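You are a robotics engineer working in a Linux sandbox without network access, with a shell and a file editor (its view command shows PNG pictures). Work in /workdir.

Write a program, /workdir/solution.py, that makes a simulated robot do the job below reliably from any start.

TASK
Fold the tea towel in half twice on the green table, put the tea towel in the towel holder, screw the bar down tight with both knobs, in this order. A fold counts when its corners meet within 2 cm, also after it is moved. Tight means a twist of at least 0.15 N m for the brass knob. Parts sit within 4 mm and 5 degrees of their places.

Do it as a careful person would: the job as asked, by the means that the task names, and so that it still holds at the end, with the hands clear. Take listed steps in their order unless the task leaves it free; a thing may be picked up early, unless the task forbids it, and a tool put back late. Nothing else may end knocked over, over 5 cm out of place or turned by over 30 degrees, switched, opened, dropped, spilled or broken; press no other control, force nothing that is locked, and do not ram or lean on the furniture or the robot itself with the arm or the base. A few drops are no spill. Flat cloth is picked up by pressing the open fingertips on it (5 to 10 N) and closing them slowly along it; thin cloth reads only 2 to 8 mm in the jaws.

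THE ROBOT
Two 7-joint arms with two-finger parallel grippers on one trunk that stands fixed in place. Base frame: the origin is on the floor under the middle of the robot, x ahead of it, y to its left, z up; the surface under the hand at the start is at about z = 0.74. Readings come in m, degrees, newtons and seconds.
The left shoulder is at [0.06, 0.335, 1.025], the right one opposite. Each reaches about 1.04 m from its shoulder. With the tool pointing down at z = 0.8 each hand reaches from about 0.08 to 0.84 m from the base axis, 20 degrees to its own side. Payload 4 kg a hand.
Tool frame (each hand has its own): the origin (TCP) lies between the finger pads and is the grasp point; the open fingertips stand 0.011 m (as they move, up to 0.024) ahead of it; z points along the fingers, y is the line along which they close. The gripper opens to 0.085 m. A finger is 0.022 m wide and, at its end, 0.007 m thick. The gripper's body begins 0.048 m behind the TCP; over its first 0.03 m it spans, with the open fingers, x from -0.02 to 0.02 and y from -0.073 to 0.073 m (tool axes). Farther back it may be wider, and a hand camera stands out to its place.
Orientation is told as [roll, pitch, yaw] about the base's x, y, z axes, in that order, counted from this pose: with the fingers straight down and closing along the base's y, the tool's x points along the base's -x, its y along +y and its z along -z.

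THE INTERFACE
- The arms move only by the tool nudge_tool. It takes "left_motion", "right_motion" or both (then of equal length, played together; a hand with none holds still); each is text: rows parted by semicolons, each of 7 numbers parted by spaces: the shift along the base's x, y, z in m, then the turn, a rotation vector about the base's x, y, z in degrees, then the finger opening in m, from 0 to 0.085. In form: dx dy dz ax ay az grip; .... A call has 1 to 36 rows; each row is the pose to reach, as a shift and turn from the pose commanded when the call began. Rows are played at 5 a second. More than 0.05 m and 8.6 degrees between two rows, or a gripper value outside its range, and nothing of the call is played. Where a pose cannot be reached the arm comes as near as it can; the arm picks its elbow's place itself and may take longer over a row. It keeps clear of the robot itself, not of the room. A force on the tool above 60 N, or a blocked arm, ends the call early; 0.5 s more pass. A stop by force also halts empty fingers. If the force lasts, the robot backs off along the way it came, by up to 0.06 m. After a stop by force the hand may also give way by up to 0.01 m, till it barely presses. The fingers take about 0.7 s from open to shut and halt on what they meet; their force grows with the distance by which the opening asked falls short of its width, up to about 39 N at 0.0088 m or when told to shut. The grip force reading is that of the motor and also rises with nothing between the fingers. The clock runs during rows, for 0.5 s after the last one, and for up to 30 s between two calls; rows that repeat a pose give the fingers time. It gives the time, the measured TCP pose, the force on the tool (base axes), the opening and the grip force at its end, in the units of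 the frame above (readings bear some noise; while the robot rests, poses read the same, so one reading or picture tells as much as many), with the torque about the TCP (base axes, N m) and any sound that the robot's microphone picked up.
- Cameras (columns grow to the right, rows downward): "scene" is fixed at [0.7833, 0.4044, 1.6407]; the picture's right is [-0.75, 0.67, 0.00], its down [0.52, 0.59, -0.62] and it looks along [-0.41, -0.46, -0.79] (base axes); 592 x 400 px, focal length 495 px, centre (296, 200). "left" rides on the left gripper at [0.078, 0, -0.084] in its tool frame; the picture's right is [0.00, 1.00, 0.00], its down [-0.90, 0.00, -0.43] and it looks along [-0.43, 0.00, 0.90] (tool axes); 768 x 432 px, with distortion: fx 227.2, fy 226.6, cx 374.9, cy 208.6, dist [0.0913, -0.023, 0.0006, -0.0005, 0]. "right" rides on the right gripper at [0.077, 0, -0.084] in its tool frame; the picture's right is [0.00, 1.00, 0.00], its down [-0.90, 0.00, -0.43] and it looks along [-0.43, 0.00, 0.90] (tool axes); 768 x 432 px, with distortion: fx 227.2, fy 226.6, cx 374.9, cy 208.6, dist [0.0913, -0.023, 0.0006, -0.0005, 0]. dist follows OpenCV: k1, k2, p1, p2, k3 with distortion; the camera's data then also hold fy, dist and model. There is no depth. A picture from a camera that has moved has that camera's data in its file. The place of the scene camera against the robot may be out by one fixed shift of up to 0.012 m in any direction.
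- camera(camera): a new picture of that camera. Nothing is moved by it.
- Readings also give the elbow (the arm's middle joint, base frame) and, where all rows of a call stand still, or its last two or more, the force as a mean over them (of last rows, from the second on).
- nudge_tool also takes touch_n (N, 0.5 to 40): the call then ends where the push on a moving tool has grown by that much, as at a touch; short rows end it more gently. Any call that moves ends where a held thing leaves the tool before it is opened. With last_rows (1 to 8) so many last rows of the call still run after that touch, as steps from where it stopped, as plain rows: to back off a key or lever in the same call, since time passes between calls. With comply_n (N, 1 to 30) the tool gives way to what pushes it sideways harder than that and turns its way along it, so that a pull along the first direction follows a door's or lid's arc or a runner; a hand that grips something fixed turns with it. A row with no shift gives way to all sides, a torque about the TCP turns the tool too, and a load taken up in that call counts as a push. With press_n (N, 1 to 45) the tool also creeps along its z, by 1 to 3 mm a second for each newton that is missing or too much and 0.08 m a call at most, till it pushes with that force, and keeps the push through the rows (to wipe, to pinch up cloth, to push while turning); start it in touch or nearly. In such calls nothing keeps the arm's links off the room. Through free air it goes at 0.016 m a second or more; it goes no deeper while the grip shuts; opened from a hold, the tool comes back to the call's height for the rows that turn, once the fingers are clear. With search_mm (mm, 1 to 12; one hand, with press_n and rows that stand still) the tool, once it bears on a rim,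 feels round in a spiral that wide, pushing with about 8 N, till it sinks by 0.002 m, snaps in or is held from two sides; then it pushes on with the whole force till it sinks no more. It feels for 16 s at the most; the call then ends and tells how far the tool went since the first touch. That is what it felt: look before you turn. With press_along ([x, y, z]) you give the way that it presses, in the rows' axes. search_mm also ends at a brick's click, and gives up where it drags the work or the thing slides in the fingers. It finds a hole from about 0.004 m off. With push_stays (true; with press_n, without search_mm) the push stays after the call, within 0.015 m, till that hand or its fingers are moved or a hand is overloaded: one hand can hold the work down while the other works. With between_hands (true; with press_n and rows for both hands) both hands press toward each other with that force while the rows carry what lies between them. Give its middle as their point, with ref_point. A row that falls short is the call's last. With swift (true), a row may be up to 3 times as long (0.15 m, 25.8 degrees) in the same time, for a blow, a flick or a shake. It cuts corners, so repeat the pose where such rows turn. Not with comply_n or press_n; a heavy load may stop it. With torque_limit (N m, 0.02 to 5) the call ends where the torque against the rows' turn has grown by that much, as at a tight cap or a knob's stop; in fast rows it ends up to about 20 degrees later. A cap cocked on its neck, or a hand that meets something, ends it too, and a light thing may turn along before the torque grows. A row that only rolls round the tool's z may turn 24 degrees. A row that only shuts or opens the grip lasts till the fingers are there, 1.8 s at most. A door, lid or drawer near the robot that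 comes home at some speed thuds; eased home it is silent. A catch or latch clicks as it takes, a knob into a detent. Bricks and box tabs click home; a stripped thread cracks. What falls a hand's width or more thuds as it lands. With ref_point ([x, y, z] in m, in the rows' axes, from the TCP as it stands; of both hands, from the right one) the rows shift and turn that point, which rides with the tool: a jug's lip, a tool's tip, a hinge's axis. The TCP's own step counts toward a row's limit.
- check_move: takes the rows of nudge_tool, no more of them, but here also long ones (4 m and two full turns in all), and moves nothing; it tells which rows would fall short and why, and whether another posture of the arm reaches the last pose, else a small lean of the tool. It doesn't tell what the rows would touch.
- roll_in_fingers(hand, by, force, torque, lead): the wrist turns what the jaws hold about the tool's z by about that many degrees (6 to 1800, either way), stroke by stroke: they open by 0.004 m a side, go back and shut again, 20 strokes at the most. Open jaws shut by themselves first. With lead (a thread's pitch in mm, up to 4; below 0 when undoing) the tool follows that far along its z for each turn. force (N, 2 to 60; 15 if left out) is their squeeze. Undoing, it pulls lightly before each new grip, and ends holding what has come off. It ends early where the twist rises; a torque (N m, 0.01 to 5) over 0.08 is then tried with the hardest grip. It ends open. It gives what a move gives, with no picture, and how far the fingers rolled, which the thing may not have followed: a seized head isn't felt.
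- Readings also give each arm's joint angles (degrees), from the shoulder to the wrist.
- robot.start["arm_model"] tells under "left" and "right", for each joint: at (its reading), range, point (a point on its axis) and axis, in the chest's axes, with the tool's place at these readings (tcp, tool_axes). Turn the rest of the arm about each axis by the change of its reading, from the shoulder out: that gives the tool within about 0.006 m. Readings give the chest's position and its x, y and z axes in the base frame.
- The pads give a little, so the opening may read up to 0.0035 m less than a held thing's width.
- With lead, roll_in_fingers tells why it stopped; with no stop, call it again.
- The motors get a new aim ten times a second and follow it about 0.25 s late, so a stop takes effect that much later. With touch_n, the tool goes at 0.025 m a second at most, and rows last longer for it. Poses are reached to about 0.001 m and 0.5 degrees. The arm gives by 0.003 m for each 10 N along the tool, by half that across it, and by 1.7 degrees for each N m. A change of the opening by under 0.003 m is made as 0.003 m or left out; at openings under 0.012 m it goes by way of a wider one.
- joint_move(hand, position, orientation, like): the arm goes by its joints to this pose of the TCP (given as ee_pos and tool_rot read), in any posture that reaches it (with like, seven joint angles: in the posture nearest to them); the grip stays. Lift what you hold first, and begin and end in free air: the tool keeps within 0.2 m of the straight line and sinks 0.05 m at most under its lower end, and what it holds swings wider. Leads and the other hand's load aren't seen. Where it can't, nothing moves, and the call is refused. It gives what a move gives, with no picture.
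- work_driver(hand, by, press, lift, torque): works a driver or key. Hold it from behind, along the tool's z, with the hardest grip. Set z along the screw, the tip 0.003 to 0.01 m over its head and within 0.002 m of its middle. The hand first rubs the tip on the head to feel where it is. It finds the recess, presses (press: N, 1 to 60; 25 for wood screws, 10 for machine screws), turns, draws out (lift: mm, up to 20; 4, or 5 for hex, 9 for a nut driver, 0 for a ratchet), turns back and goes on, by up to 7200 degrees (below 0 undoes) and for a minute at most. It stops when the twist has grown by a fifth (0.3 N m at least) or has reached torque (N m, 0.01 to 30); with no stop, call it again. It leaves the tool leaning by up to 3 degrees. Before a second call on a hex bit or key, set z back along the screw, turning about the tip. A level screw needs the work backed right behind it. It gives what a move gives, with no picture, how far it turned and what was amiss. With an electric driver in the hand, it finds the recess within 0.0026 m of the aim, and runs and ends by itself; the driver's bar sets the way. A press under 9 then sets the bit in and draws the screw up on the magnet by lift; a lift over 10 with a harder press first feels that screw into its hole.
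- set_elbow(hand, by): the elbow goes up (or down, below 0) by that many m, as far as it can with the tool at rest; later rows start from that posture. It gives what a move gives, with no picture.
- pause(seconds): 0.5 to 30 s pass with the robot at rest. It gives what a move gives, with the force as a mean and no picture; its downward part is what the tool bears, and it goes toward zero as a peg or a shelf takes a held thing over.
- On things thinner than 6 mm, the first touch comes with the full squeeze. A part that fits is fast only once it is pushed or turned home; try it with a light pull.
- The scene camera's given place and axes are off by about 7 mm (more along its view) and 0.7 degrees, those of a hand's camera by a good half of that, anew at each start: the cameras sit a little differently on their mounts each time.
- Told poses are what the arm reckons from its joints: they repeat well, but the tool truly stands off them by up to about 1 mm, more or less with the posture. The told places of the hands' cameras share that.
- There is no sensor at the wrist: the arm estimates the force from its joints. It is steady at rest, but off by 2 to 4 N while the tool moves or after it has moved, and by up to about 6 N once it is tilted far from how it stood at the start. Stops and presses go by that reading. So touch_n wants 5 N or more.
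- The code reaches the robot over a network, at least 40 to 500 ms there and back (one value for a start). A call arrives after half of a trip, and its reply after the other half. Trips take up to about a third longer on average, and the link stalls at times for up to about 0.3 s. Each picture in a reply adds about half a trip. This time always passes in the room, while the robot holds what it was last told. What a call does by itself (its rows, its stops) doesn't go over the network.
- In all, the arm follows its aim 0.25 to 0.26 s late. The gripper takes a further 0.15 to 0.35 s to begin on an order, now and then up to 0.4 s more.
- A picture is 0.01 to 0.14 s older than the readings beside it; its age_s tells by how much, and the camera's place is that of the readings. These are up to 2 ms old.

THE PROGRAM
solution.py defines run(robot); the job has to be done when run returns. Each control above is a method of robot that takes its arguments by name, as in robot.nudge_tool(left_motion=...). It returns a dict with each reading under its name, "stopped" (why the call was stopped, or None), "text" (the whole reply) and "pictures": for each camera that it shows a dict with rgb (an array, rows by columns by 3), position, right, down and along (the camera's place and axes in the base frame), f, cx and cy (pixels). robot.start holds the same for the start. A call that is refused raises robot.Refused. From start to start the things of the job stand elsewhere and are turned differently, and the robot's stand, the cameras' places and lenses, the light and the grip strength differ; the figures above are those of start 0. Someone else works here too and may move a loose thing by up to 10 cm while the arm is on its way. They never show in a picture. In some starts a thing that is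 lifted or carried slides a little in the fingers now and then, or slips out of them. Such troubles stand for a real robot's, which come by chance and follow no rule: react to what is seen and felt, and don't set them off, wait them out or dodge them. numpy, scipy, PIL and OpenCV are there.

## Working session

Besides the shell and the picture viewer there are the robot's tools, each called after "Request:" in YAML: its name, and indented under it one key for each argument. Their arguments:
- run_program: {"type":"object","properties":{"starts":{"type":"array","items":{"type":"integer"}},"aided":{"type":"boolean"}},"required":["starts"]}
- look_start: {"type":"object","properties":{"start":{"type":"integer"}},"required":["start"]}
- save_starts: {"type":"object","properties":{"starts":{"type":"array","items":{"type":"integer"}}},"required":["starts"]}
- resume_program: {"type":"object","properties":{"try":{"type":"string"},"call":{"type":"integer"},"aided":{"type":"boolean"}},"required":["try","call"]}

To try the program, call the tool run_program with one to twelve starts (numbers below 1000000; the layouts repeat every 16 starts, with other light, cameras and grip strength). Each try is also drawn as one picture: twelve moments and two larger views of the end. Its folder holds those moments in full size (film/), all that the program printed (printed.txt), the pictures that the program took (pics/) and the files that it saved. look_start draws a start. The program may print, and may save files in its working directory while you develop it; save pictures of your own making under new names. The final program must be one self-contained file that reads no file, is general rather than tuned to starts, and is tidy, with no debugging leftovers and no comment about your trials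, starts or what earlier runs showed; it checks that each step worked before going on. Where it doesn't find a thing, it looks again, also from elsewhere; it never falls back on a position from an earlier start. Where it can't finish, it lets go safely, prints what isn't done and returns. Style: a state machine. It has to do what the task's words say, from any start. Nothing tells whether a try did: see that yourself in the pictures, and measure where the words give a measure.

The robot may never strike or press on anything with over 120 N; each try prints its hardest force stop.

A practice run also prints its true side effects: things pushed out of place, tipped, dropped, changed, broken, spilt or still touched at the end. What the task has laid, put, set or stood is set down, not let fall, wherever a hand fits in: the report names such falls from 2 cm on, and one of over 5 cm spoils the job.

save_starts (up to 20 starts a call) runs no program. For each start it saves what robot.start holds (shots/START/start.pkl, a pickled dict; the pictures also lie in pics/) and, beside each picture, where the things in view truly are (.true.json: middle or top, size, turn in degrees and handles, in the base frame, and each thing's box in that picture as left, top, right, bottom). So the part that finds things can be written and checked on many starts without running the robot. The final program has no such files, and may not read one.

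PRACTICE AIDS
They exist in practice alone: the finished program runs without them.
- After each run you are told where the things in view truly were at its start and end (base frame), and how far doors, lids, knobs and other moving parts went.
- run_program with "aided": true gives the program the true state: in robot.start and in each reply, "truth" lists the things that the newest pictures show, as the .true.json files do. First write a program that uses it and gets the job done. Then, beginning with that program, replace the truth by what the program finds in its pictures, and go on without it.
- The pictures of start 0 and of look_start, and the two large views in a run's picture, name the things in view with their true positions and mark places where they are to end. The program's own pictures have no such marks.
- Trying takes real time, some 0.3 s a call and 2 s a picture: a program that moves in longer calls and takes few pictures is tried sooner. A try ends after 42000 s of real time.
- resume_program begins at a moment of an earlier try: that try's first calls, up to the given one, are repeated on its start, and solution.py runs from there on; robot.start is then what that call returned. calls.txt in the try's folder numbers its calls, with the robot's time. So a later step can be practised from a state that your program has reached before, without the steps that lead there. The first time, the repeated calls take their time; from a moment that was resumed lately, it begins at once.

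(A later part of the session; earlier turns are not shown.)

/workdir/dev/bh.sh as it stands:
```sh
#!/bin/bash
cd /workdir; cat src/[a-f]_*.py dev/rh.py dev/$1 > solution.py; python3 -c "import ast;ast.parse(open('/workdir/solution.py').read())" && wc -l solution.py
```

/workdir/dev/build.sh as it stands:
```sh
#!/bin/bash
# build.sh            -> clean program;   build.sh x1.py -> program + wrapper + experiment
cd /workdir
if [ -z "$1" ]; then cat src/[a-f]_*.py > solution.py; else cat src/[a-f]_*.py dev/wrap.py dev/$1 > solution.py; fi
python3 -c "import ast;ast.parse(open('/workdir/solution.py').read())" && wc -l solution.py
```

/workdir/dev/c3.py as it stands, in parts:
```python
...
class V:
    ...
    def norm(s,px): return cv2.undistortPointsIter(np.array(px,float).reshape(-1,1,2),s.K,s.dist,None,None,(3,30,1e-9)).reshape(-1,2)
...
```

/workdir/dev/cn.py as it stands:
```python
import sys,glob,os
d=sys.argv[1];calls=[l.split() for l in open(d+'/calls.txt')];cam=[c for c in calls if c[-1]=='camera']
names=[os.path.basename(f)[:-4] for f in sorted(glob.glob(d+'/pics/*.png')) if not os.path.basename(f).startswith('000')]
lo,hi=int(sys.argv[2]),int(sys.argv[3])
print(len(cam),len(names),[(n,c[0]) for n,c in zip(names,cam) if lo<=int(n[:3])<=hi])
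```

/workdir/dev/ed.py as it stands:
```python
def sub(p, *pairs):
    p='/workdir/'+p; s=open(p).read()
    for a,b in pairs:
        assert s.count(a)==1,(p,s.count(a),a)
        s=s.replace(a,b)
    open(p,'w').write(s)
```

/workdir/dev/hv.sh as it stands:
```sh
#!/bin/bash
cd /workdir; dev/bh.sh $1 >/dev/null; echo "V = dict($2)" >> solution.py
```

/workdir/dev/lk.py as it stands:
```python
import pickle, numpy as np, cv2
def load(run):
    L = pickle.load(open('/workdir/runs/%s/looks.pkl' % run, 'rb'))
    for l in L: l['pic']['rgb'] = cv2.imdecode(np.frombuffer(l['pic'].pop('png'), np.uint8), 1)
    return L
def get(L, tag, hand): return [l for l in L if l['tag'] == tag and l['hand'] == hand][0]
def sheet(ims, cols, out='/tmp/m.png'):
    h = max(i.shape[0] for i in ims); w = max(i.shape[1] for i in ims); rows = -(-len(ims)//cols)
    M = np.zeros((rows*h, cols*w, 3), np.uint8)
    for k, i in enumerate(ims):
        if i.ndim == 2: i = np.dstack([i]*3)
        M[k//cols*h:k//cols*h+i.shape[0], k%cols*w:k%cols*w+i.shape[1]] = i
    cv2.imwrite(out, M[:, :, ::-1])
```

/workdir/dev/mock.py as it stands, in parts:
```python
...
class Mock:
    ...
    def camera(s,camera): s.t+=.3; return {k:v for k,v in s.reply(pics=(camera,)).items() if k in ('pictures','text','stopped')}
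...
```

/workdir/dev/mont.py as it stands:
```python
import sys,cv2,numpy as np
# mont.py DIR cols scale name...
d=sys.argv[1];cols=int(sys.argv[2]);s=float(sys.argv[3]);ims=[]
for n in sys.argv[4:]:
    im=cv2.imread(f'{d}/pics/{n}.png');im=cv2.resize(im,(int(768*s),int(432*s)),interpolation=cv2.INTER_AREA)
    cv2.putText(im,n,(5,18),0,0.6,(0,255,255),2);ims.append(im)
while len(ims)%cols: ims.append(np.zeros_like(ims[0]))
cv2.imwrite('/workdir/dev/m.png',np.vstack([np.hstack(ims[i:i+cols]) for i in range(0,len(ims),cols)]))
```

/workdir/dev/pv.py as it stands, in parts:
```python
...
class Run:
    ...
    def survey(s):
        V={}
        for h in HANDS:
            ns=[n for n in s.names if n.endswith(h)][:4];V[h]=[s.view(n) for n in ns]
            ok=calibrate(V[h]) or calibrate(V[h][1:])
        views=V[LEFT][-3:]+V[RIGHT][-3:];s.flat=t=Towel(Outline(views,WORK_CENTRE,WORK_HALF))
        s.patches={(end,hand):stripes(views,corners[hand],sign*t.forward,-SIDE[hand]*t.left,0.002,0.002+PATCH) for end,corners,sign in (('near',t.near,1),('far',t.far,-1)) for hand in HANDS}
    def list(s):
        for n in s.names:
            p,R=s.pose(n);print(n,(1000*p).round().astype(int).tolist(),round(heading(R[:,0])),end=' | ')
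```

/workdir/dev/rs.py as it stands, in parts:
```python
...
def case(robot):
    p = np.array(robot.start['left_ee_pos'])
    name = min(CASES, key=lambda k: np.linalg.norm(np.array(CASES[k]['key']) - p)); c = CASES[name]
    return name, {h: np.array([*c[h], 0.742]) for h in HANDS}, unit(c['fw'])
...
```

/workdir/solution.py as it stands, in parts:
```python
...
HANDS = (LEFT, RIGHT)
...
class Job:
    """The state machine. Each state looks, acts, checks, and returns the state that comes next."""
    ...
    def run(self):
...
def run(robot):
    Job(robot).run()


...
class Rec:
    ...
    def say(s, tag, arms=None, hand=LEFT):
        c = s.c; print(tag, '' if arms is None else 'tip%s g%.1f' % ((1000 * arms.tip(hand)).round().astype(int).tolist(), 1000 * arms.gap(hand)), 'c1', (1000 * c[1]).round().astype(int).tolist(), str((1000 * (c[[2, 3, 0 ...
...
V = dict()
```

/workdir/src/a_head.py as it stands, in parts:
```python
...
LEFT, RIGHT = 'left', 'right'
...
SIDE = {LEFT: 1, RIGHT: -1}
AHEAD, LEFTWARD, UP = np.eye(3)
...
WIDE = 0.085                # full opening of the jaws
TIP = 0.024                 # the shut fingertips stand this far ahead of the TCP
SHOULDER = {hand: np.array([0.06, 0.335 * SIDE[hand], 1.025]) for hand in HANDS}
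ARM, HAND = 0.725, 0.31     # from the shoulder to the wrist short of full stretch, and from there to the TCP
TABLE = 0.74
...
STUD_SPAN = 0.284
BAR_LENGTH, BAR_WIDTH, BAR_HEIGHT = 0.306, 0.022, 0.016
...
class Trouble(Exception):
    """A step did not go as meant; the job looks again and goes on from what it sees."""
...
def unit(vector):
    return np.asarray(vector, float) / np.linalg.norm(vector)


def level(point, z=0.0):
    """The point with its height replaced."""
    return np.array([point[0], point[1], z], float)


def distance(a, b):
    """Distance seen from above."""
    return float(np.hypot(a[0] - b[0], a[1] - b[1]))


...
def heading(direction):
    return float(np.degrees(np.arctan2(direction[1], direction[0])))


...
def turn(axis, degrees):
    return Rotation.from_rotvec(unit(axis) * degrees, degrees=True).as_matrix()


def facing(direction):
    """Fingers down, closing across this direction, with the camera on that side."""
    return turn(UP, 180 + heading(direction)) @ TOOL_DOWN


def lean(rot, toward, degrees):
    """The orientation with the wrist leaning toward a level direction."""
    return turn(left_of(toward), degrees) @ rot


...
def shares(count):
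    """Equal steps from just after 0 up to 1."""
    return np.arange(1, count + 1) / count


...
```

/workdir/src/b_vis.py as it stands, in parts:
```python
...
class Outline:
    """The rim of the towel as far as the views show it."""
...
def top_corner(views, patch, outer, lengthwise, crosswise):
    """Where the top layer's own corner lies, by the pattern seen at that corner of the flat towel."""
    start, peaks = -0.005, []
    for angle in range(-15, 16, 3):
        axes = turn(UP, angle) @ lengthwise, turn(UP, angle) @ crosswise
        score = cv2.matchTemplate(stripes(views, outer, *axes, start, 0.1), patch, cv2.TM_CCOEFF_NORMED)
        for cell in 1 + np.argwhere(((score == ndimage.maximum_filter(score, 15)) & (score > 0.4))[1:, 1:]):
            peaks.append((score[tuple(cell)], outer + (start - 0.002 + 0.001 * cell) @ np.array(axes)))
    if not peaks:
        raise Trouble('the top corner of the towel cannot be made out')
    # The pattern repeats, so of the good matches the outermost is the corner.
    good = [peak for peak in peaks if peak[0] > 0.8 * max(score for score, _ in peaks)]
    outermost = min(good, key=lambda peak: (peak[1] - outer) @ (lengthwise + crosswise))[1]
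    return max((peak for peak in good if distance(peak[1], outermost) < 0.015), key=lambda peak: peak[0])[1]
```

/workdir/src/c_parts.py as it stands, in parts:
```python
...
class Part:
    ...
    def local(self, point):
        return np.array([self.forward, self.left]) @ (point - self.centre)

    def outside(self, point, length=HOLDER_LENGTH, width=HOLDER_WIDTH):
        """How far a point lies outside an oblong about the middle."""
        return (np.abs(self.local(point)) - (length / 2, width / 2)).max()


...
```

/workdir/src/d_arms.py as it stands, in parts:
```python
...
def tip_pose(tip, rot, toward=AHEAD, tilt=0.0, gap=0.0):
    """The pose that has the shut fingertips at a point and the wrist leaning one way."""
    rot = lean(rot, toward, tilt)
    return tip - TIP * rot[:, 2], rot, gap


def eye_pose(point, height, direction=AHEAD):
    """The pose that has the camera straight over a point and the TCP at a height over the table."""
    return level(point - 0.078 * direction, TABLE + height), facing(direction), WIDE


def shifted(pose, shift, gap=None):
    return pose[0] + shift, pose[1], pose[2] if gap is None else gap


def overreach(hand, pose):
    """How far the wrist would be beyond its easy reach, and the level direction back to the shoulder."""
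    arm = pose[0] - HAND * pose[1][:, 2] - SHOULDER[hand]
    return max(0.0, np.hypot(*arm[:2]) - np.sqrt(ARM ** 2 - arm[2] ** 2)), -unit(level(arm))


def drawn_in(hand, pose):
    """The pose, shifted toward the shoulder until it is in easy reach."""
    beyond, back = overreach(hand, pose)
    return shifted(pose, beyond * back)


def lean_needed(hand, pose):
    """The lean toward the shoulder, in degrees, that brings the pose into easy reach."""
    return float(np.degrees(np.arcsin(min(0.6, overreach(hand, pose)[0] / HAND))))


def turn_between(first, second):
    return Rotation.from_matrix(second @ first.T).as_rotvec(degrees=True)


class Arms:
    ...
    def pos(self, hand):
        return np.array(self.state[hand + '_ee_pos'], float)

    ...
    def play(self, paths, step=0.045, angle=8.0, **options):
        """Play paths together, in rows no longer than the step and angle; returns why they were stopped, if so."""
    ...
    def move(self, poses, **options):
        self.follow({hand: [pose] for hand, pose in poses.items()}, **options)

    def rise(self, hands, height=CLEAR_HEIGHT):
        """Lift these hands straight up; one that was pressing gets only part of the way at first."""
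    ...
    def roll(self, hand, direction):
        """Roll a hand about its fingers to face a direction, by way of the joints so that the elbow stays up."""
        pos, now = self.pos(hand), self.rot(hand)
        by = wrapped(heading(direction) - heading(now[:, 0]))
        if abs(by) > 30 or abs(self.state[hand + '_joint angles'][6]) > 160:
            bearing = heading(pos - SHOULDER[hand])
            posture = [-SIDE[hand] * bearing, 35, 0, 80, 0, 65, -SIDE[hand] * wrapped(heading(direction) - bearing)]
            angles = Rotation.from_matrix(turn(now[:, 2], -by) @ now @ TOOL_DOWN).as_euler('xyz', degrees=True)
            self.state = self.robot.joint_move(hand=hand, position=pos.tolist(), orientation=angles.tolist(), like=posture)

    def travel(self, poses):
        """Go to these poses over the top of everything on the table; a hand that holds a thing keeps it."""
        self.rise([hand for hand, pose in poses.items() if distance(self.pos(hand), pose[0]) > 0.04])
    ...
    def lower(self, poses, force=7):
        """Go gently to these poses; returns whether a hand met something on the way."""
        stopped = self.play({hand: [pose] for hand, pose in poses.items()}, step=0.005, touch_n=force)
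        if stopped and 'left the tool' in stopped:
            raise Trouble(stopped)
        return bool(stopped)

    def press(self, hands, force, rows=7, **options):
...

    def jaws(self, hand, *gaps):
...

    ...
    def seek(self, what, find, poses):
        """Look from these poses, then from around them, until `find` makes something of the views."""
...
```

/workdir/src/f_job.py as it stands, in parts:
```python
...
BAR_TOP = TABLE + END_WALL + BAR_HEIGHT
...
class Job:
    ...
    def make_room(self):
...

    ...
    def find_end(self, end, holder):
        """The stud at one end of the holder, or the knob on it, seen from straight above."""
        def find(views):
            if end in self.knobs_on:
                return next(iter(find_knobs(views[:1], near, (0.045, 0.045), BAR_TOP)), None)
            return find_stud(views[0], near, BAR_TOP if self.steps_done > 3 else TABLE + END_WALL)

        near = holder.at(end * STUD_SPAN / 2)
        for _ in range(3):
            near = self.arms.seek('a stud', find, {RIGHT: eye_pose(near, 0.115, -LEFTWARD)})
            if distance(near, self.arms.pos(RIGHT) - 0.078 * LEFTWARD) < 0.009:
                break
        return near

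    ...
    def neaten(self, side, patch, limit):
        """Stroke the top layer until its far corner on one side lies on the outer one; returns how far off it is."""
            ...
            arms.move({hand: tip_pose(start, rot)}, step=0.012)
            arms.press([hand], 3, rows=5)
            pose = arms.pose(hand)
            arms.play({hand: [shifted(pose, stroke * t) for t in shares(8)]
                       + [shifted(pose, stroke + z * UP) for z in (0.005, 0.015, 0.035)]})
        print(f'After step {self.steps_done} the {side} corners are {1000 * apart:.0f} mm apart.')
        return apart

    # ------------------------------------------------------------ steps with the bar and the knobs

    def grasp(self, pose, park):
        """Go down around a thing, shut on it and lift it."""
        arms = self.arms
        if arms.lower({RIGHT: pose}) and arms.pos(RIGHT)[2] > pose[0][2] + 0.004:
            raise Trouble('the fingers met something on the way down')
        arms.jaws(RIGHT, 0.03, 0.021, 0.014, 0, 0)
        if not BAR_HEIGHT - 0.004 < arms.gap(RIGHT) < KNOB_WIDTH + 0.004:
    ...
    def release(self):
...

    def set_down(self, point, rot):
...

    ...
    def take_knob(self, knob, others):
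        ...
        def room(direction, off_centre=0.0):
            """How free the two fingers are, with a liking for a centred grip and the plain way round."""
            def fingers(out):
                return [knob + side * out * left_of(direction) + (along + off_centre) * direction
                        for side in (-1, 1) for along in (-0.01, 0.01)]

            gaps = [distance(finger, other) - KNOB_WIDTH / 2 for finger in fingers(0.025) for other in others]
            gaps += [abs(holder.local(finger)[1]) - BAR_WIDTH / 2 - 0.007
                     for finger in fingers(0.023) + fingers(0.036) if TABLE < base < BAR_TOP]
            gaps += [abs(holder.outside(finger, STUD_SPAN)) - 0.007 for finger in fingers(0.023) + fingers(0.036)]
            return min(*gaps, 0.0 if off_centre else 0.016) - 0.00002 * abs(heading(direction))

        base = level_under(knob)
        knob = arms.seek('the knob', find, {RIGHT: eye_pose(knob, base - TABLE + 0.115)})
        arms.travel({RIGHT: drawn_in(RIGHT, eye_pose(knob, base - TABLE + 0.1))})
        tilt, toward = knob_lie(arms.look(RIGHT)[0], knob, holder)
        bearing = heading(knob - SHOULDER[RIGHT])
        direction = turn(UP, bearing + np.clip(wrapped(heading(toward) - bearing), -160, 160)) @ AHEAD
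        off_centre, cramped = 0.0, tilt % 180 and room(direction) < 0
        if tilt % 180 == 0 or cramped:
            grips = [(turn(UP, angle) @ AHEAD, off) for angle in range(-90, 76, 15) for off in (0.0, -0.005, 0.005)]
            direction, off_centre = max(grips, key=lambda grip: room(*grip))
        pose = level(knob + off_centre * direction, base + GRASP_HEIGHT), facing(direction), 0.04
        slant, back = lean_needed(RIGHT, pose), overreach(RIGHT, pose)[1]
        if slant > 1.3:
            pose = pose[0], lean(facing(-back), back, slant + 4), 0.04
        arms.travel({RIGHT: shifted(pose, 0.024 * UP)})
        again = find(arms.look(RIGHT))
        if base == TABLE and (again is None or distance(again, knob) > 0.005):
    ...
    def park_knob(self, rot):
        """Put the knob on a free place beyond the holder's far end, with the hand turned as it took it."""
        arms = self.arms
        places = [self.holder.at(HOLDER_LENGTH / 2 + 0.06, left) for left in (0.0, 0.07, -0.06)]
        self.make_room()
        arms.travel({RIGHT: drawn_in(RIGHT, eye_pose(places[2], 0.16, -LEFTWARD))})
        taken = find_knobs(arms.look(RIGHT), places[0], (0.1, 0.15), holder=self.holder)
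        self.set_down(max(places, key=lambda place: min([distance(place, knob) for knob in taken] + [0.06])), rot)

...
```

```bash
cd /workdir; python3 - <<'E'
exec(open('/workdir/dev/lg.py').read())
D=pickle.load(open('/workdir/dev/tset.pkl','rb'))
print(sorted(round(1000*(d['true'][2]-.741)) for d in D if d['stage']==1 and d['run'][:3]>='023'))
E
grep -n "SECOND_OVER = \|PATCH = \|def park_knob\|def neaten" src/*.py; python3 dev/cn.py runs/046_start205 230 420; python3 - <<'E'
exec(open('/workdir/dev/pv.py').read())
r=Run('/workdir/runs/046_start205');r.names=[n for n in r.names if 205<int(n[:3])<400];r.list()
E
```

```text
[0, 1, 1, 1, 1, 1, 2, 2, 2, 2, 2, 2, 2, 2, 2, 2, 2, 2, 2, 2, 2, 2, 2, 2, 2, 2, 2, 2, 7, 9, 9, 10, 10, 10, 10, 10, 10, 10, 11, 12, 12, 12, 12, 12, 12, 12, 13, 13, 13, 13, 13, 14, 14, 15]
src/b_vis.py:304:PATCH = 0.046               # the side of the piece of pattern by which a corner is known
src/f_job.py:11:SECOND_OVER = 0.008
src/f_job.py:500:    def neaten(self, side, patch, limit):
src/f_job.py:666:    def park_knob(self, rot):
77 77 [('230_right', '196'), ('234_right', '200'), ('237_right', '203'), ('241_right', '207'), ('248_right', '213'), ('251_right', '216'), ('254_right', '219'), ('257_right', '222'), ('261_right', '225'), ('265_right', '229'), ('268_right', '232'), ('272_right', '236'), ('280_right', '243'), ('283_right', '246'), ('286_right', '249'), ('289_right', '252'), ('292_right', '255'), ('297_right', '259'), ('300_right', '262'), ('304_right', '266'), ('316_right', '277'), ('337_right', '295'), ('340_right', '298'), ('343_right', '301'), ('346_right', '304'), ('349_right', '307'), ('354_right', '311'), ('357_right', '314'), ('361_right', '318'), ('372_right', '329')]
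217_right [530, -242, 961] -90 | 220_right [366, -189, 856] -90 | 223_right [649, -188, 855] -90 | 227_right [514, -187, 911] -90 | 230_right [694, -197, 961] -90 | 234_right [680, -139, 856] 0 | 237_right [679, -141, 841] 0 | 241_right [758, -141, 792] 0 | 248_right [529, -243, 961] -90 | 251_right [365, -188, 856] -90 | 254_right [649, -188, 856] -90 | 257_right [514, -187, 911] -90 | 261_right [694, -197, 961] -90 | 265_right [623, -164, 856] 0 | 268_right [623, -166, 841] 0 | 272_right [701, -166, 792] 0 | 280_right [530, -242, 960] -90 | 283_right [366, -188, 856] -90 | 286_right [650, -189, 856] -90 | 289_right [515, -188, 910] -90 | 292_right [694, -197, 962] -90 | 297_right [623, -164, 856] 0 | 300_right [623, -166, 841] 0 | 304_right [701, -166, 792] 0 | 316_right [372, -188, 856] -90 | 337_right [529, -242, 960] -90 | 340_right [366, -188, 856] -90 | 343_right [650, -188, 856] -90 | 346_right [515, -187, 911] -90 | 349_right [695, -198, 962] -90 | 354_right [625, -211, 855] 0 | 357_right [626, -212, 841] 0 | 361_right [703, -212, 792] 0 | 372_right [657, -188, 856] -90 | 
```

```bash
cd /workdir; python3 - <<'E'
exec(open('/workdir/dev/ed.py').read())
sub('src/b_vis.py',
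("PATCH = 0.046               # the side of the piece of pattern by which a corner is known\n",
 "PATCH = 0.046               # the side of the piece of pattern by which a corner is known\nREPEAT = 0.039              # from one check to the next\n"),
("""    for angle in range(-15, 16, 3):
        axes = turn(UP, angle) @ lengthwise, turn(UP, angle) @ crosswise
""","""    for angle in range(-21, 22, 3):
        axes = np.array([lengthwise, crosswise]) @ turn(UP, angle).T
"""),
("""            peaks.append((score[tuple(cell)], outer + (start - 0.002 + 0.001 * cell) @ np.array(axes)))
""","""            peaks.append((score[tuple(cell)], outer + (start - 0.002 + 0.001 * cell) @ axes, axes))
"""),
("""    # The pattern repeats, so of the good matches the outermost is the corner.
    good = [peak for peak in peaks if peak[0] > 0.8 * max(score for score, _ in peaks)]
""","""    best = max(peaks, key=lambda peak: peak[0])

    def on_top(score, spot, axes):
        \"\"\"A match that is out of step with the best one lies on a lower layer, unless it is nearly as good.\"\"\"
        steps = (axes + best[2]) / 2 @ (spot - best[1]) / REPEAT
        return score > best[0] * min(0.93, 0.75 + 0.6 * np.linalg.norm(steps - steps.round()))

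    # The pattern repeats, so of the matches on the top layer the outermost is the corner.
    good = [peak for peak in peaks if on_top(*peak)]
"""))
sub('src/d_arms.py',
("""def turn_between(""","""def pose_over(hand, point, height):
    \"\"\"Like `eye_pose`, but for a far point the hand leans so that the camera still gets over it.\"\"\"
    upright = eye_pose(point, height)
    beyond, back = overreach(hand, upright)
    if not beyond:
        return upright
    rot = lean(facing(-back), back, np.degrees(np.arcsin(min(0.6, beyond / (HAND + CAMERA[2])))))
    return drawn_in(hand, (upright[0] + (upright[1] - rot) @ CAMERA, rot, WIDE))


def turn_between("""),
("level(point - 0.078 * direction, TABLE + height)","level(point - CAMERA[0] * direction, TABLE + height)"),
("""orientation=angles.tolist(), like=posture)
""","""orientation=angles.tolist(), like=posture)
            if self.state['stopped']:
                raise Trouble(self.state['stopped'])
"""))
sub('src/a_head.py',
("SHOULDER = {","CAMERA = np.array([0.078, 0, -0.084])       # in the tool's frame\nSHOULDER = {"))
s=open('src/f_job.py').read()
a=s.index("    def neaten(self");b=s.index("    # ------------------------------------------------------------ steps with the bar and the knobs")
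s=s[:a]+'''    def neaten(self, side, patch, limit):
        """Stroke the top layer until its far corner on one side lies on the outer one; returns how far off it is."""
        arms, towel = self.arms, self.towel
        forward, outward, corner = towel.forward, SIDE[side] * towel.left, towel.far[side]
        in_tray, rot = self.steps_done > 2, facing(forward)
        hand = LEFT if corner[1] > 0.1 else RIGHT
        if hand == RIGHT:
            self.make_room()

        def measure(views):
            outline = Outline(views, corner - 0.04 * (forward + outward) + 0.002 * UP, (0.13, 0.13), in_tray)
            outer = outline.corner(forward, outward)
            return outer, top_corner(views, patch, outer + 0.003 * UP, -forward, -outward)

        def look():
            return arms.seek('the corners', measure, {hand: eye_pose(corner - 0.012 * (forward + outward), 0.12, forward)})

        def stroke(start, shifts):
            pose = tip_pose(level(start, corner[2] + 0.004), rot)
            arms.travel({hand: shifted(pose, 0.03 * UP)})
            arms.move({hand: pose}, step=0.012)
            arms.press([hand], 3, rows=5)
            shifts += [shifts[-1] + z * UP for z in (0.005, 0.015, 0.035)]
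            arms.play({hand: [shifted(arms.pose(hand), shift) for shift in shifts]})

        outer, top = look()
        for _ in range(3):
            apart = distance(top, outer)
            if apart < limit:
                break
            way = level(outer - top) * min(0.04, apart - 0.004) / apart
            stroke(top - 0.035 * forward - 0.03 * outward, [way * t for t in shares(8)])
            outer, top = look()
        # A corner that stands up does not show from above, so it gets a pat in any case.
        stroke(top - 0.012 * (forward + outward), [0 * UP])
        apart = distance(*look())
        print(f'After step {self.steps_done} the {side} corners are {1000 * apart:.0f} mm apart.')
        return apart

'''+s[b:]
open('src/f_job.py','w').write(s)
sub('src/f_job.py',
("SECOND_OVER = 0.008","SECOND_OVER = 0.01"),
("self.arms.pos(RIGHT) - 0.078 * LEFTWARD","self.arms.pos(RIGHT) - CAMERA[0] * LEFTWARD"),
("""{RIGHT: eye_pose(knob, base - TABLE + 0.115)})
        arms.travel({RIGHT: drawn_in(RIGHT, eye_pose(knob, base - TABLE + 0.1))})
""","""{RIGHT: pose_over(RIGHT, knob, base - TABLE + 0.115)})
        arms.travel({RIGHT: pose_over(RIGHT, knob, base - TABLE + 0.1)})
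"""),
("""        arms.travel({RIGHT: drawn_in(RIGHT, eye_pose(places[2], 0.16, -LEFTWARD))})
""","""        arms.travel({RIGHT: drawn_in(RIGHT, eye_pose(places[0], 0.17, unit(level(rot[:, 0]))))})
"""))
E
python3 - <<'E'
exec(open('/workdir/dev/pv.py').read())
for p in [(.72,-.2),(.79,-.11),(.81,-.11),(.867,-.011),(.882,-.084),(.92,-.1),(.8,.1)]:
    q=pose_over(RIGHT,np.array([*p,0]),.1);print(p,q[0].round(3),(q[0]+q[1]@CAMERA).round(3),round(np.degrees(np.arccos(-q[1][2,2]))),overreach(RIGHT,q)[0].__round__(3))
E
python3 dev/tc.py runs/046_start206 170_right 173_right 182_right 190_right 199_right | grep _right
```

```text
(0.72, -0.2) [ 0.642 -0.2    0.84 ] [ 0.72  -0.2    0.924] 0 0.0
(0.79, -0.11) [ 0.712 -0.11   0.84 ] [ 0.79  -0.11   0.924] 0 0.0
(0.81, -0.11) [ 0.732 -0.11   0.84 ] [ 0.81  -0.11   0.924] 0 0.0
(0.867, -0.011) [ 0.829 -0.028  0.817] [ 0.867 -0.011  0.924] 22 0.0
(0.882, -0.084) [ 0.837 -0.099  0.82 ] [ 0.882 -0.084  0.924] 18 0.0
(0.92, -0.1) [ 0.89  -0.109  0.814] [ 0.92  -0.1    0.924] 27 0.0
(0.8, 0.1) [0.763 0.076 0.818] [0.8   0.1   0.924] 20 0.0
173_right [ 0.616 -0.182  0.752] [  1. -39.   3.]
182_right [ 0.636 -0.182  0.752] [ -2. -44.   3.]
190_right [ 0.644 -0.183  0.752] [-31. -40.   3.]
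199_right [ 0.648 -0.183  0.752] [-10.  -3.   3.]
```

```bash
cd /workdir; cat > dev/lensv.py <<'E'
import sys
exec(open('/workdir/dev/pv.py').read())
r=Run(sys.argv[1]);r.survey()
print('lens=%s'%{h:(r.lens[h].error.round(6).tolist(),r.lens[h].table.astype(float).round(4).tolist()) for h in HANDS}+(',patch=%s'%(100*r.patches['far',RIGHT]).round().astype(int).tolist()).replace(' ','')*(len(sys.argv)>2))
E
cat > dev/h8.py <<'E'
def experiment(arms, R):
    R.start = dict(R.start); R.start['pictures'] = {h: R.camera(camera=h)['pictures'][h] for h in HANDS}
    job = Job(R)
    for h in HANDS: job.arms.lenses[h].error, job.arms.lenses[h].table = map(np.array, V['lens'][h])
    job.steps_done, job.knobs_on = V.get('done', 5), V.get('on', [-1])
    if 'patch' in V: job.patches['far', RIGHT] = (np.array(V['patch']) / 100).astype(np.float32)
    tk = Job.take_knob
    def tk2(self, k, o):
        print('take', k.round(3)); r = tk(self, k, o); print('tilt', r); return r
    Job.take_knob = tk2
    class Stop(BaseException): pass
    def stop(self): raise Stop
    setattr(Job, V['stop'], stop)
    job.survey = getattr(job, V['first'])
    try: job.run()
    except Stop: print('stopped at', V['stop'])
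    if R.c is not None: R.say('end')
E
dev/hv.sh h8.py "$(python3 dev/lensv.py runs/046_start211),first='set_knob',stop='tighten_knob'"; tail -1 solution.py | cut -c1-400; wc -l runs/049_start211/calls.txt
```

```text
V = dict(lens={'left': ([0.00013, -0.001654, -0.006138, -0.007563, -0.000407, 0.001572], [-0.1217, -0.0929, 5.03]), 'right': ([0.004216, 3.9e-05, -0.004576, 0.009949, 0.002537, 0.008064], [-0.1423, -0.0545, 5.1777])},first='set_knob',stop='tighten_knob')
307 runs/049_start211/calls.txt
```

Request:
resume_program:
  try: "046_start211"
  call: 294

```text
start 211: the program ran to its end; ended at 1547 s after 614 calls; force stops 0; side effects: none; picture: runs/050_start211/film.png
truly, at the start (base frame, m): tea towel middle [0.585, 0.08, 0.741], its own corners [[0.802, -0.074, 0.741], [0.804, 0.237, 0.741], [0.366, 0.238, 0.741], [0.367, -0.077, 0.742]], 99% lying open; green table top [0.675, 0.29, 0.74], turned 90.0 degrees; towel holder top [0.515, -0.265, 0.748], turned -180.0 degrees; holder bar middle [0.512, -0.113, 0.748], turned 174.0 degrees; brass knob middle [0.746, -0.096, 0.749], turned 69.0 degrees; brass knob middle [0.712, -0.143, 0.749], turned 83.0 degrees; towel holder middle [0.515, -0.265, 0.772], turned -180.0 degrees
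truly, at the end (base frame, m): tea towel middle [0.506, -0.264, 0.752], its own corners [[0.604, -0.189, 0.763], [0.595, -0.179, 0.749], [0.598, -0.179, 0.751], [0.602, -0.179, 0.755]], 26% lying open; green table top [0.675, 0.29, 0.74], turned 90.0 degrees; towel holder top [0.512, -0.265, 0.748], turned 180.0 degrees; holder bar middle [0.512, -0.266, 0.786], turned -180.0 degrees; brass knob middle [0.677, -0.286, 0.751], turned -104.0 degrees; brass knob middle [0.37, -0.265, 0.803], turned -24.0 degrees; towel holder middle [0.512, -0.265, 0.772], turned 180.0 degrees; yellow t-shirt middle [0.601, 0.53, 0.742], its own corners (two of the hem, then the upper outer ends) [[0.369, 0.364, 0.742], [0.369, 0.697, 0.742], [0.716, 0.783, 0.743], [0.716, 0.278, 0.743]], the middle of its top edge [0.804, 0.53, 0.742], 100% lying open
 stopped in row 5 (right hand): the force on the tool changed by as much as was asked; the commanded pose now lies on the row's line, as far along as the tool got
set_knob: the fingers met something on the way down
take [ 0.676 -0.287  0.749]
  NOTE stopped in row 5 (right hand): the force on the tool changed by as much as was asked; the commanded pose now lies on the row's line, as far along as the tool got
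set_knob: the fingers met something on the way down
take [ 0.676 -0.288  0.749]
  NOTE stopped in row 5 (right hand): the force on the tool changed by as much as was asked; the commanded pose now lies on the row's line, as far along as the tool got
set_knob: the fingers met something on the way down
take [ 0.676 -0.287  0.749]
  NOTE stopped in row 5 (right hand): the force on the tool changed by as much as was asked; the commanded pose now lies on the row's line, as far along as the tool got
set_knob: the fingers met something on the way down
take [ 0.676 -0.288  0.749]
  NOTE stopped in row 5 (right hand): the force on the tool changed by as much as was asked; the commanded pose now lies on the row's line, as far along as the tool got
set_knob: the fingers met something on the way down
take [ 0.676 -0.287  0.749]
  NOTE stopped in row 5 (right hand): the force on the tool changed by as much as was asked; the commanded pose now lies on the row's line, as far along as the tool got
set_knob: the fingers met something on the way down
take [ 0.676 -0.288  0.749]
  NOTE stopped in row 5 (right hand): the force on the tool changed by as much as was asked; the commanded pose now lies on the row's line, as far along as the tool got
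set_knob: the fingers met something on the way down
take [ 0.676 -0.287  0.749]
  NOTE stopped in row 5 (right hand): the force on the tool changed by as much as was asked; the commanded pose now lies on the row's line, as far along as the tool got
set_knob: the fingers met something on the way down
take [ 0.676 -0.287  0.749]
  NOTE stopped in row 5 (right hand): the force on the tool changed by as much as was asked; the commanded pose now lies on the row's line, as far along as the tool got
set_knob: the fingers met something on the way down
take [ 0.675 -0.287  0.749]
  NOTE stopped in row 5 (right hand): the force on the tool changed by as much as was asked; the commanded pose now lies on the row's line, as far along as the tool got
set_knob: the fingers met something on the way down
Not done: tighten the second knob
real 2810
```

```bash
cd /workdir; cut -c1-110 runs/050_start211/printed.txt | head -16; python3 - <<'E'
exec(open('/workdir/dev/pv.py').read())
r=Run('/workdir/runs/050_start211');r.names=r.names[:48];r.list()
E
```

```text
take [ 0.693 -0.231  0.749]
set_knob: the knob could not be taken squarely where it was
  NOTE stopped in row 7 (right hand): the force on the tool changed by as much as was asked; the commanded pos
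take [ 0.726 -0.267  0.749]
  NOTE stopped in row 3 (right hand): the held thing left the tool; the commanded pose is now the measured one
set_knob: stopped in row 3 (right hand): the held thing left the tool; the commanded pose is now the measured 
take [ 0.676 -0.288  0.749]
  NOTE stopped in row 4 (right hand): the force on the tool changed by as much as was asked; the commanded pos
set_knob: the fingers met something on the way down
take [ 0.676 -0.287  0.749]
  NOTE stopped in row 3 (right hand): the force on the tool changed by as much as was asked; the commanded pos
set_knob: the fingers met something on the way down
take [ 0.676 -0.287  0.749]
  NOTE stopped in row 5 (right hand): the force on the tool changed by as much as was asked; the commanded pos
set_knob: the fingers met something on the way down
take [ 0.676 -0.287  0.749]
340_left [483, 240, 940] 0 | 341_right [723, -258, 945] 52 | 345_right [530, -242, 960] -90 | 348_right [366, -189, 857] -90 | 351_right [650, -188, 856] -90 | 354_right [515, -188, 911] -90 | 358_right [695, -197, 961] -90 | 362_right [614, -233, 856] 0 | 365_right [614, -234, 840] 0 | 369_right [692, -234, 792] 0 | 376_right [645, -266, 911] 0 | 385_right [530, -242, 960] -90 | 388_right [366, -188, 856] -90 | 391_right [649, -189, 857] -90 | 394_right [515, -187, 911] -90 | 397_right [695, -198, 961] -90 | 401_right [648, -269, 856] 0 | 404_right [647, -268, 841] 0 | 409_right [725, -267, 792] -90 | 418_right [531, -243, 961] -90 | 421_right [365, -188, 856] -90 | 424_right [649, -188, 857] -90 | 427_right [517, -188, 911] -90 | 430_right [694, -197, 961] -90 | 434_right [598, -288, 856] 0 | 437_right [597, -289, 841] 0 | 441_right [677, -289, 793] 0 | 449_right [530, -243, 961] -90 | 452_right [364, -188, 856] -90 | 455_right [648,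 -188, 855] -90 | 458_right [513, -188, 911] -90 | 461_right [693, -198, 960] -90 | 465_right [597, -288, 856] 0 | 468_right [597, -289, 841] 0 | 472_right [675, -289, 792] 0 | 480_right [530, -242, 960] -90 | 483_right [364, -188, 856] -90 | 486_right [648, -188, 856] -90 | 489_right [512, -188, 911] -90 | 492_right [693, -198, 961] -90 | 496_right [597, -288, 857] 0 | 499_right [597, -288, 841] 0 | 503_right [675, -289, 792] 0 | 510_right [530, -243, 961] -90 | 513_right [364, -188, 856] -90 | 517_right [647, -188, 857] -90 | 520_right [514, -188, 911] -90 | 523_right [693, -198, 961] -90 | 
```

```bash
cd /workdir; python3 - <<'E'
exec(open('/workdir/dev/ed.py').read())
sub('src/f_job.py',
("""                        for side in (-1, 1) for along in (-0.01, 0.01)]
""","""                        for side in (-1, 1) for along in (-0.011, 0.011)]
"""),
("""            gaps += [abs(holder.local(finger)[1]) - BAR_WIDTH / 2 - 0.007
                     for finger in fingers(0.023) + fingers(0.036) if TABLE < base < BAR_TOP]
            gaps += [abs(holder.outside(finger, STUD_SPAN)) - 0.007 for finger in fingers(0.023) + fingers(0.036)]
            return min(*gaps, 0.0 if off_centre else 0.016) - 0.00002 * abs(heading(direction))
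""","""            if base < BAR_TOP:
                for finger in fingers(0.02) + fingers(0.028) + fingers(0.036):
                    gaps += [holder.outside(finger, BAR_LENGTH, BAR_WIDTH) - 0.001, abs(holder.outside(finger, STUD_SPAN)) - 0.007]
            return min([*gaps, 0.004 - abs(off_centre) / 10 if off_centre else 0.016]) - 0.00002 * abs(heading(direction))
"""),
("tilt % 180 and room(direction) < 0\n","tilt % 180 and room(direction) < 0.001\n"),
("for off in (0.0, -0.005, 0.005)]","for off in (0, -0.005, 0.005, -0.008, 0.008)]"))
E
sed -i 's/^    job.survey = /    job.MOST_TROUBLES = 6; job.survey = /' dev/h8.py
python3 dev/cn.py runs/050_start211 409 421
dev/hv.sh h8.py "$(python3 dev/lensv.py runs/046_start211),first='set_knob',stop='tighten_knob'"; python3 dev/mont.py runs/050_start211 2 0.7 365_right 404_right 437_right 441_right; sed -n 355,372p runs/050_start211/calls.txt | tr '\n' ';'
```

```text
231 163 [('409_right', '68'), ('418_right', '71'), ('421_right', '73')]
355 784.2 s nudge_tool;356 785.3 s pause;357 785.4 s camera;358 786.4 s nudge_tool;359 792.1 s joint_move;360 793.7 s nudge_tool;361 794.8 s pause;362 794.9 s camera;363 796.6 s nudge_tool;364 799.0 s nudge_tool;365 800.4 s nudge_tool;366 801.5 s pause;367 803.1 s nudge_tool;368 805.5 s nudge_tool;369 806.6 s pause;370 806.6 s camera;371 809.2 s nudge_tool;372 810.3 s pause;
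```

View /workdir/dev/m.png

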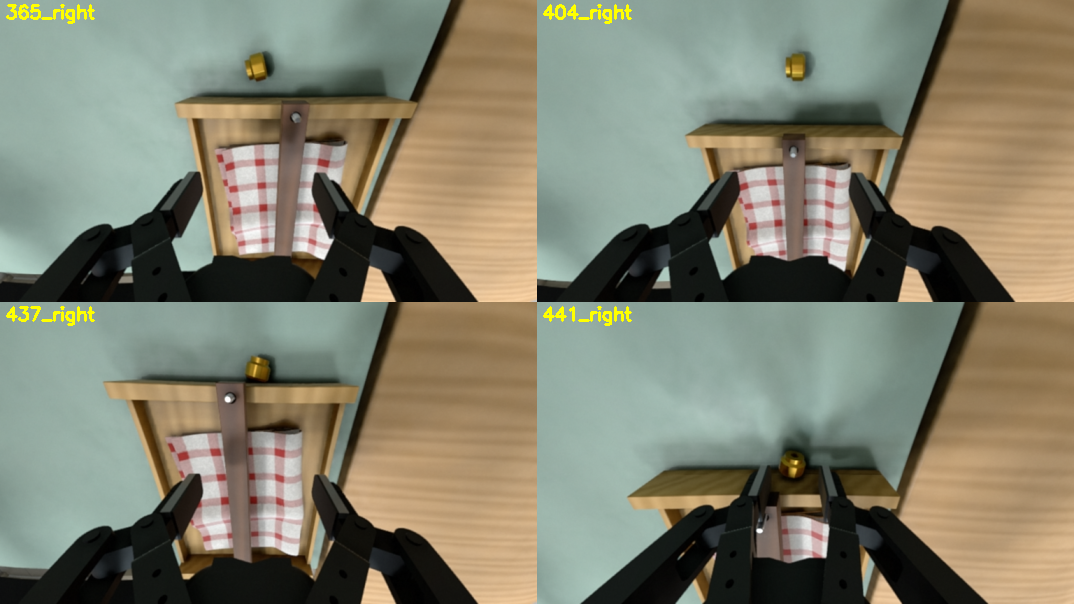

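Request:
resume_program:
  try: "050_start211"
  call: 380

```text
start 211: the program ran to its end; ended at 938 s after 80 calls; force stops 0; side effects: towel holder is still touched; towel knob0 is still touched; picture: runs/051_start211/film.png
truly, at the start (base frame, m): tea towel middle [0.585, 0.08, 0.741], its own corners [[0.802, -0.074, 0.741], [0.804, 0.237, 0.741], [0.366, 0.238, 0.741], [0.367, -0.077, 0.742]], 99% lying open; green table top [0.675, 0.29, 0.74], turned 90.0 degrees; towel holder top [0.515, -0.265, 0.748], turned -180.0 degrees; holder bar middle [0.512, -0.113, 0.748], turned 174.0 degrees; brass knob middle [0.746, -0.096, 0.749], turned 69.0 degrees; brass knob middle [0.712, -0.143, 0.749], turned 83.0 degrees; towel holder middle [0.515, -0.265, 0.772], turned -180.0 degrees
truly, at the end (base frame, m): tea towel middle [0.509, -0.264, 0.752], its own corners [[0.607, -0.188, 0.762], [0.598, -0.178, 0.749], [0.6, -0.178, 0.75], [0.605, -0.178, 0.754]], 26% lying open; green table top [0.675, 0.29, 0.74], turned 90.0 degrees; towel holder top [0.515, -0.265, 0.748], turned -180.0 degrees; holder bar middle [0.515, -0.265, 0.786], turned -180.0 degrees; brass knob middle [0.657, -0.265, 0.809], turned -163.0 degrees; brass knob middle [0.373, -0.265, 0.803], turned -25.0 degrees; towel holder middle [0.515, -0.265, 0.772], turned -180.0 degrees
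take [ 0.721 -0.197  0.749]
tilt 90
take [ 0.62  -0.073  0.749]
tilt 0
  NOTE stopped in row 4 (left hand): the force on the tool changed by as much as was asked; the commanded pose now lies on the row's line, as far along as the tool got
  NOTE stopped in row 4 (right hand): the force on the tool changed by as much as was asked; the commanded pose now lies on the row's line, as far along as the tool got
  NOTE stopped in row 7 (right hand): it sank and bears again, or is held from two sides; the commanded pose is now the measured one
stopped at tighten_knob
real 314
```

Request:
resume_program:
  try: "049_start211"
  call: 306

```text
start 211: the program ran to its end; ended at 763 s after 42 calls; force stops 0; side effects: towel holder is still touched; towel knob0 is still touched; picture: runs/052_start211/film.png
truly, at the start (base frame, m): tea towel middle [0.585, 0.08, 0.741], its own corners [[0.802, -0.074, 0.741], [0.804, 0.237, 0.741], [0.366, 0.238, 0.741], [0.367, -0.077, 0.742]], 99% lying open; green table top [0.675, 0.29, 0.74], turned 90.0 degrees; towel holder top [0.515, -0.265, 0.748], turned -180.0 degrees; holder bar middle [0.512, -0.113, 0.748], turned 174.0 degrees; brass knob middle [0.746, -0.096, 0.749], turned 69.0 degrees; brass knob middle [0.712, -0.143, 0.749], turned 83.0 degrees; towel holder middle [0.515, -0.265, 0.772], turned -180.0 degrees
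truly, at the end (base frame, m): tea towel middle [0.508, -0.264, 0.752], its own corners [[0.607, -0.188, 0.762], [0.598, -0.178, 0.749], [0.601, -0.178, 0.75], [0.605, -0.178, 0.754]], 26% lying open; green table top [0.675, 0.29, 0.74], turned 90.0 degrees; towel holder top [0.515, -0.265, 0.748], turned 180.0 degrees; holder bar middle [0.515, -0.265, 0.786], turned -180.0 degrees; brass knob middle [0.657, -0.265, 0.809], turned -18.0 degrees; brass knob middle [0.373, -0.265, 0.803], turned -25.0 degrees; towel holder middle [0.515, -0.265, 0.772], turned 180.0 degrees
take [ 0.725 -0.266  0.749]
tilt 0
  NOTE stopped in row 4 (left hand): the force on the tool changed by as much as was asked; the commanded pose now lies on the row's line, as far along as the tool got
  NOTE stopped in row 4 (right hand): the force on the tool changed by as much as was asked; the commanded pose now lies on the row's line, as far along as the tool got
stopped at tighten_knob
real 170
```

```bash
cd /workdir; cat > dev/h9.py <<'E'
def experiment(arms, R):
    R.start = dict(R.start); R.start['pictures'] = {h: R.camera(camera=h)['pictures'][h] for h in HANDS}
    job = Job(R); arms = job.arms
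    for h in HANDS: arms.lenses[h].error, arms.lenses[h].table = map(np.array, V['lens'][h])
    job.steps_done, job.knobs_on = 5, [-1]
    tk = Job.take_knob
    def tk2(self, k, o):
        print('take', k.round(3)); r = tk(self, k, o); print('tilt', r); return r
    Job.take_knob = tk2
    class Stop(BaseException): pass
    def stop(self, end): raise Stop
    Job.hold_down = stop; job.survey = job.set_knob; job.MOST_TROUBLES = 5
    def fetch():
        try: job.run(); return False
        except Stop: print('== in hand'); return True
    def far(p, extra):
        p = np.array([*p, TABLE + .03]); pose = p, facing(AHEAD), 0.
        back = overreach(RIGHT, pose)[1]; rot = lean(facing(-back), back, lean_needed(RIGHT, pose) + 4 + extra)
        job.make_room(); arms.travel({RIGHT: (p + .02 * UP, rot, 0.)}); arms.lower({RIGHT: (p - .006 * UP, rot, 0.)}); job.release()
    def wall(p):
        job.set_down(np.array([p[0] + .035, p[1], 0]), facing(AHEAD)); arms.jaws(RIGHT, 0, 0, 0)
        arms.travel({RIGHT: tip_pose(np.array([p[0] + .07, p[1], TABLE + .005]), facing(LEFTWARD * -1))})
        arms.play({RIGHT: [tip_pose(np.array([p[0] + .0195, p[1], TABLE + .005]), facing(LEFTWARD * -1))]}, step=.004)
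        arms.move({RIGHT: shifted(arms.pose(RIGHT), .02 * AHEAD)}); arms.rise([RIGHT])
    for f, *a in ((wall, (.676, -.288)), (far, (.87, -.03), 0), (far, (.875, -.1), 38)):
        if not fetch(): return
        print('placing', a); f(*a)
    fetch()
E
dev/hv.sh h9.py "$(python3 dev/lensv.py runs/046_start211)"
```

```text
(no output)
```

Request:
resume_program:
  try: "049_start211"
  call: 306

```text
start 211: the program ran to its end; ended at 1292 s after 375 calls; force stops 0; side effects: towel knob0 is still touched; picture: runs/053_start211/film.png
truly, at the start (base frame, m): tea towel middle [0.585, 0.08, 0.741], its own corners [[0.802, -0.074, 0.741], [0.804, 0.237, 0.741], [0.366, 0.238, 0.741], [0.367, -0.077, 0.742]], 99% lying open; green table top [0.675, 0.29, 0.74], turned 90.0 degrees; towel holder top [0.515, -0.265, 0.748], turned -180.0 degrees; holder bar middle [0.512, -0.113, 0.748], turned 174.0 degrees; brass knob middle [0.746, -0.096, 0.749], turned 69.0 degrees; brass knob middle [0.712, -0.143, 0.749], turned 83.0 degrees; towel holder middle [0.515, -0.265, 0.772], turned -180.0 degrees
truly, at the end (base frame, m): tea towel middle [0.505, -0.264, 0.752], its own corners [[0.603, -0.189, 0.763], [0.595, -0.179, 0.749], [0.597, -0.179, 0.751], [0.602, -0.178, 0.755]], 26% lying open; green table top [0.675, 0.29, 0.74], turned 90.0 degrees; towel holder top [0.511, -0.265, 0.748], turned 180.0 degrees; holder bar middle [0.511, -0.265, 0.786], turned 180.0 degrees; brass knob middle [0.654, -0.189, 0.837], turned 2.0 degrees; brass knob middle [0.369, -0.264, 0.803], turned -25.0 degrees; towel holder middle [0.511, -0.265, 0.772], turned 180.0 degrees; yellow t-shirt middle [0.601, 0.53, 0.742], its own corners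 (two of the hem, then the upper outer ends) [[0.369, 0.364, 0.742], [0.369, 0.697, 0.742], [0.716, 0.783, 0.743], [0.716, 0.278, 0.743]], the middle of its top edge [0.804, 0.53, 0.742], 100% lying open
take [ 0.725 -0.266  0.749]
tilt 0
== in hand
placing [(0.676, -0.288)]
take [ 0.672 -0.29   0.749]
set_knob: the knob could not be taken squarely where it was
  NOTE stopped in row 6 (right hand): the force on the tool changed by as much as was asked; the commanded pose now lies on the row's line, as far along as the tool got
take [ 0.713 -0.268  0.749]
tilt 0
== in hand
placing [(0.87, -0.03), 0]
  NOTE stopped in row 6 (right hand): the force on the tool changed by as much as was asked; the commanded pose now lies on the row's line, as far along as the tool got
take [ 0.889 -0.021  0.749]
set_knob: the knob could not be taken squarely where it was
  NOTE stopped in row 6 (right hand): the force on the tool changed by as much as was asked; the commanded pose now lies on the row's line, as far along as the tool got
take [ 0.722 -0.268  0.749]
tilt 0
== in hand
placing [(0.875, -0.1), 38]
take [ 0.887 -0.098  0.749]
set_knob: the knob could not be taken squarely where it was
take [ 0.722 -0.267  0.749]
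  NOTE stopped in row 3 (right hand): the held thing left the tool; the commanded pose is now the measured one
set_knob: stopped in row 3 (right hand): the held thing left the tool; the commanded pose is now the measured one
take [ 0.743 -0.138  0.749]
tilt 180
  NOTE stopped in row 5 (right hand): the force on the tool changed by as much as was asked; the commanded pose now lies on the row's line, as far along as the tool got
take [ 0.623 -0.078  0.749]
tilt 90
  NOTE stopped in row 5 (right hand): the force on the tool changed by as much as was asked; the commanded pose now lies on the row's line, as far along as the tool got
take [ 0.618 -0.077  0.749]
tilt 0
== in hand
real 1348
```

```bash
cd /workdir; dev/build.sh; python3 dev/mock.py 2>&1 | tail -8; awk 'length>125' solution.py | wc -l; cat > dev/judge.py <<'E'
import sys,re,itertools,numpy as np
# paste corners on stdin: one line per try "start [[..],[..],[..],[..]]"
for l in sys.stdin:
    s,c=l.split(' ',1);c=np.array(eval(c));print(s,round(1000*max(np.linalg.norm(a-b) for a,b in itertools.combinations(c,2)),1),end='; ')
E
```

```text
1641 solution.py
After step 3 the left corners are 1 mm apart.
>> lay_bar t=194 cpu=47
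>> set_knob t=234 cpu=55
>> tighten_knob t=283 cpu=65
>> set_knob t=499 cpu=65
>> tighten_knob t=545 cpu=74
The job is done.
END t 768.4000000000008 calls 299 [ 0.51491 -0.26479  0.778  ] [array([ 0.37316   , -0.26469   ,  0.79400063]), array([ 0.65719, -0.26469,  0.794  ])] [ 0.51466 -0.27114] 2
4
```

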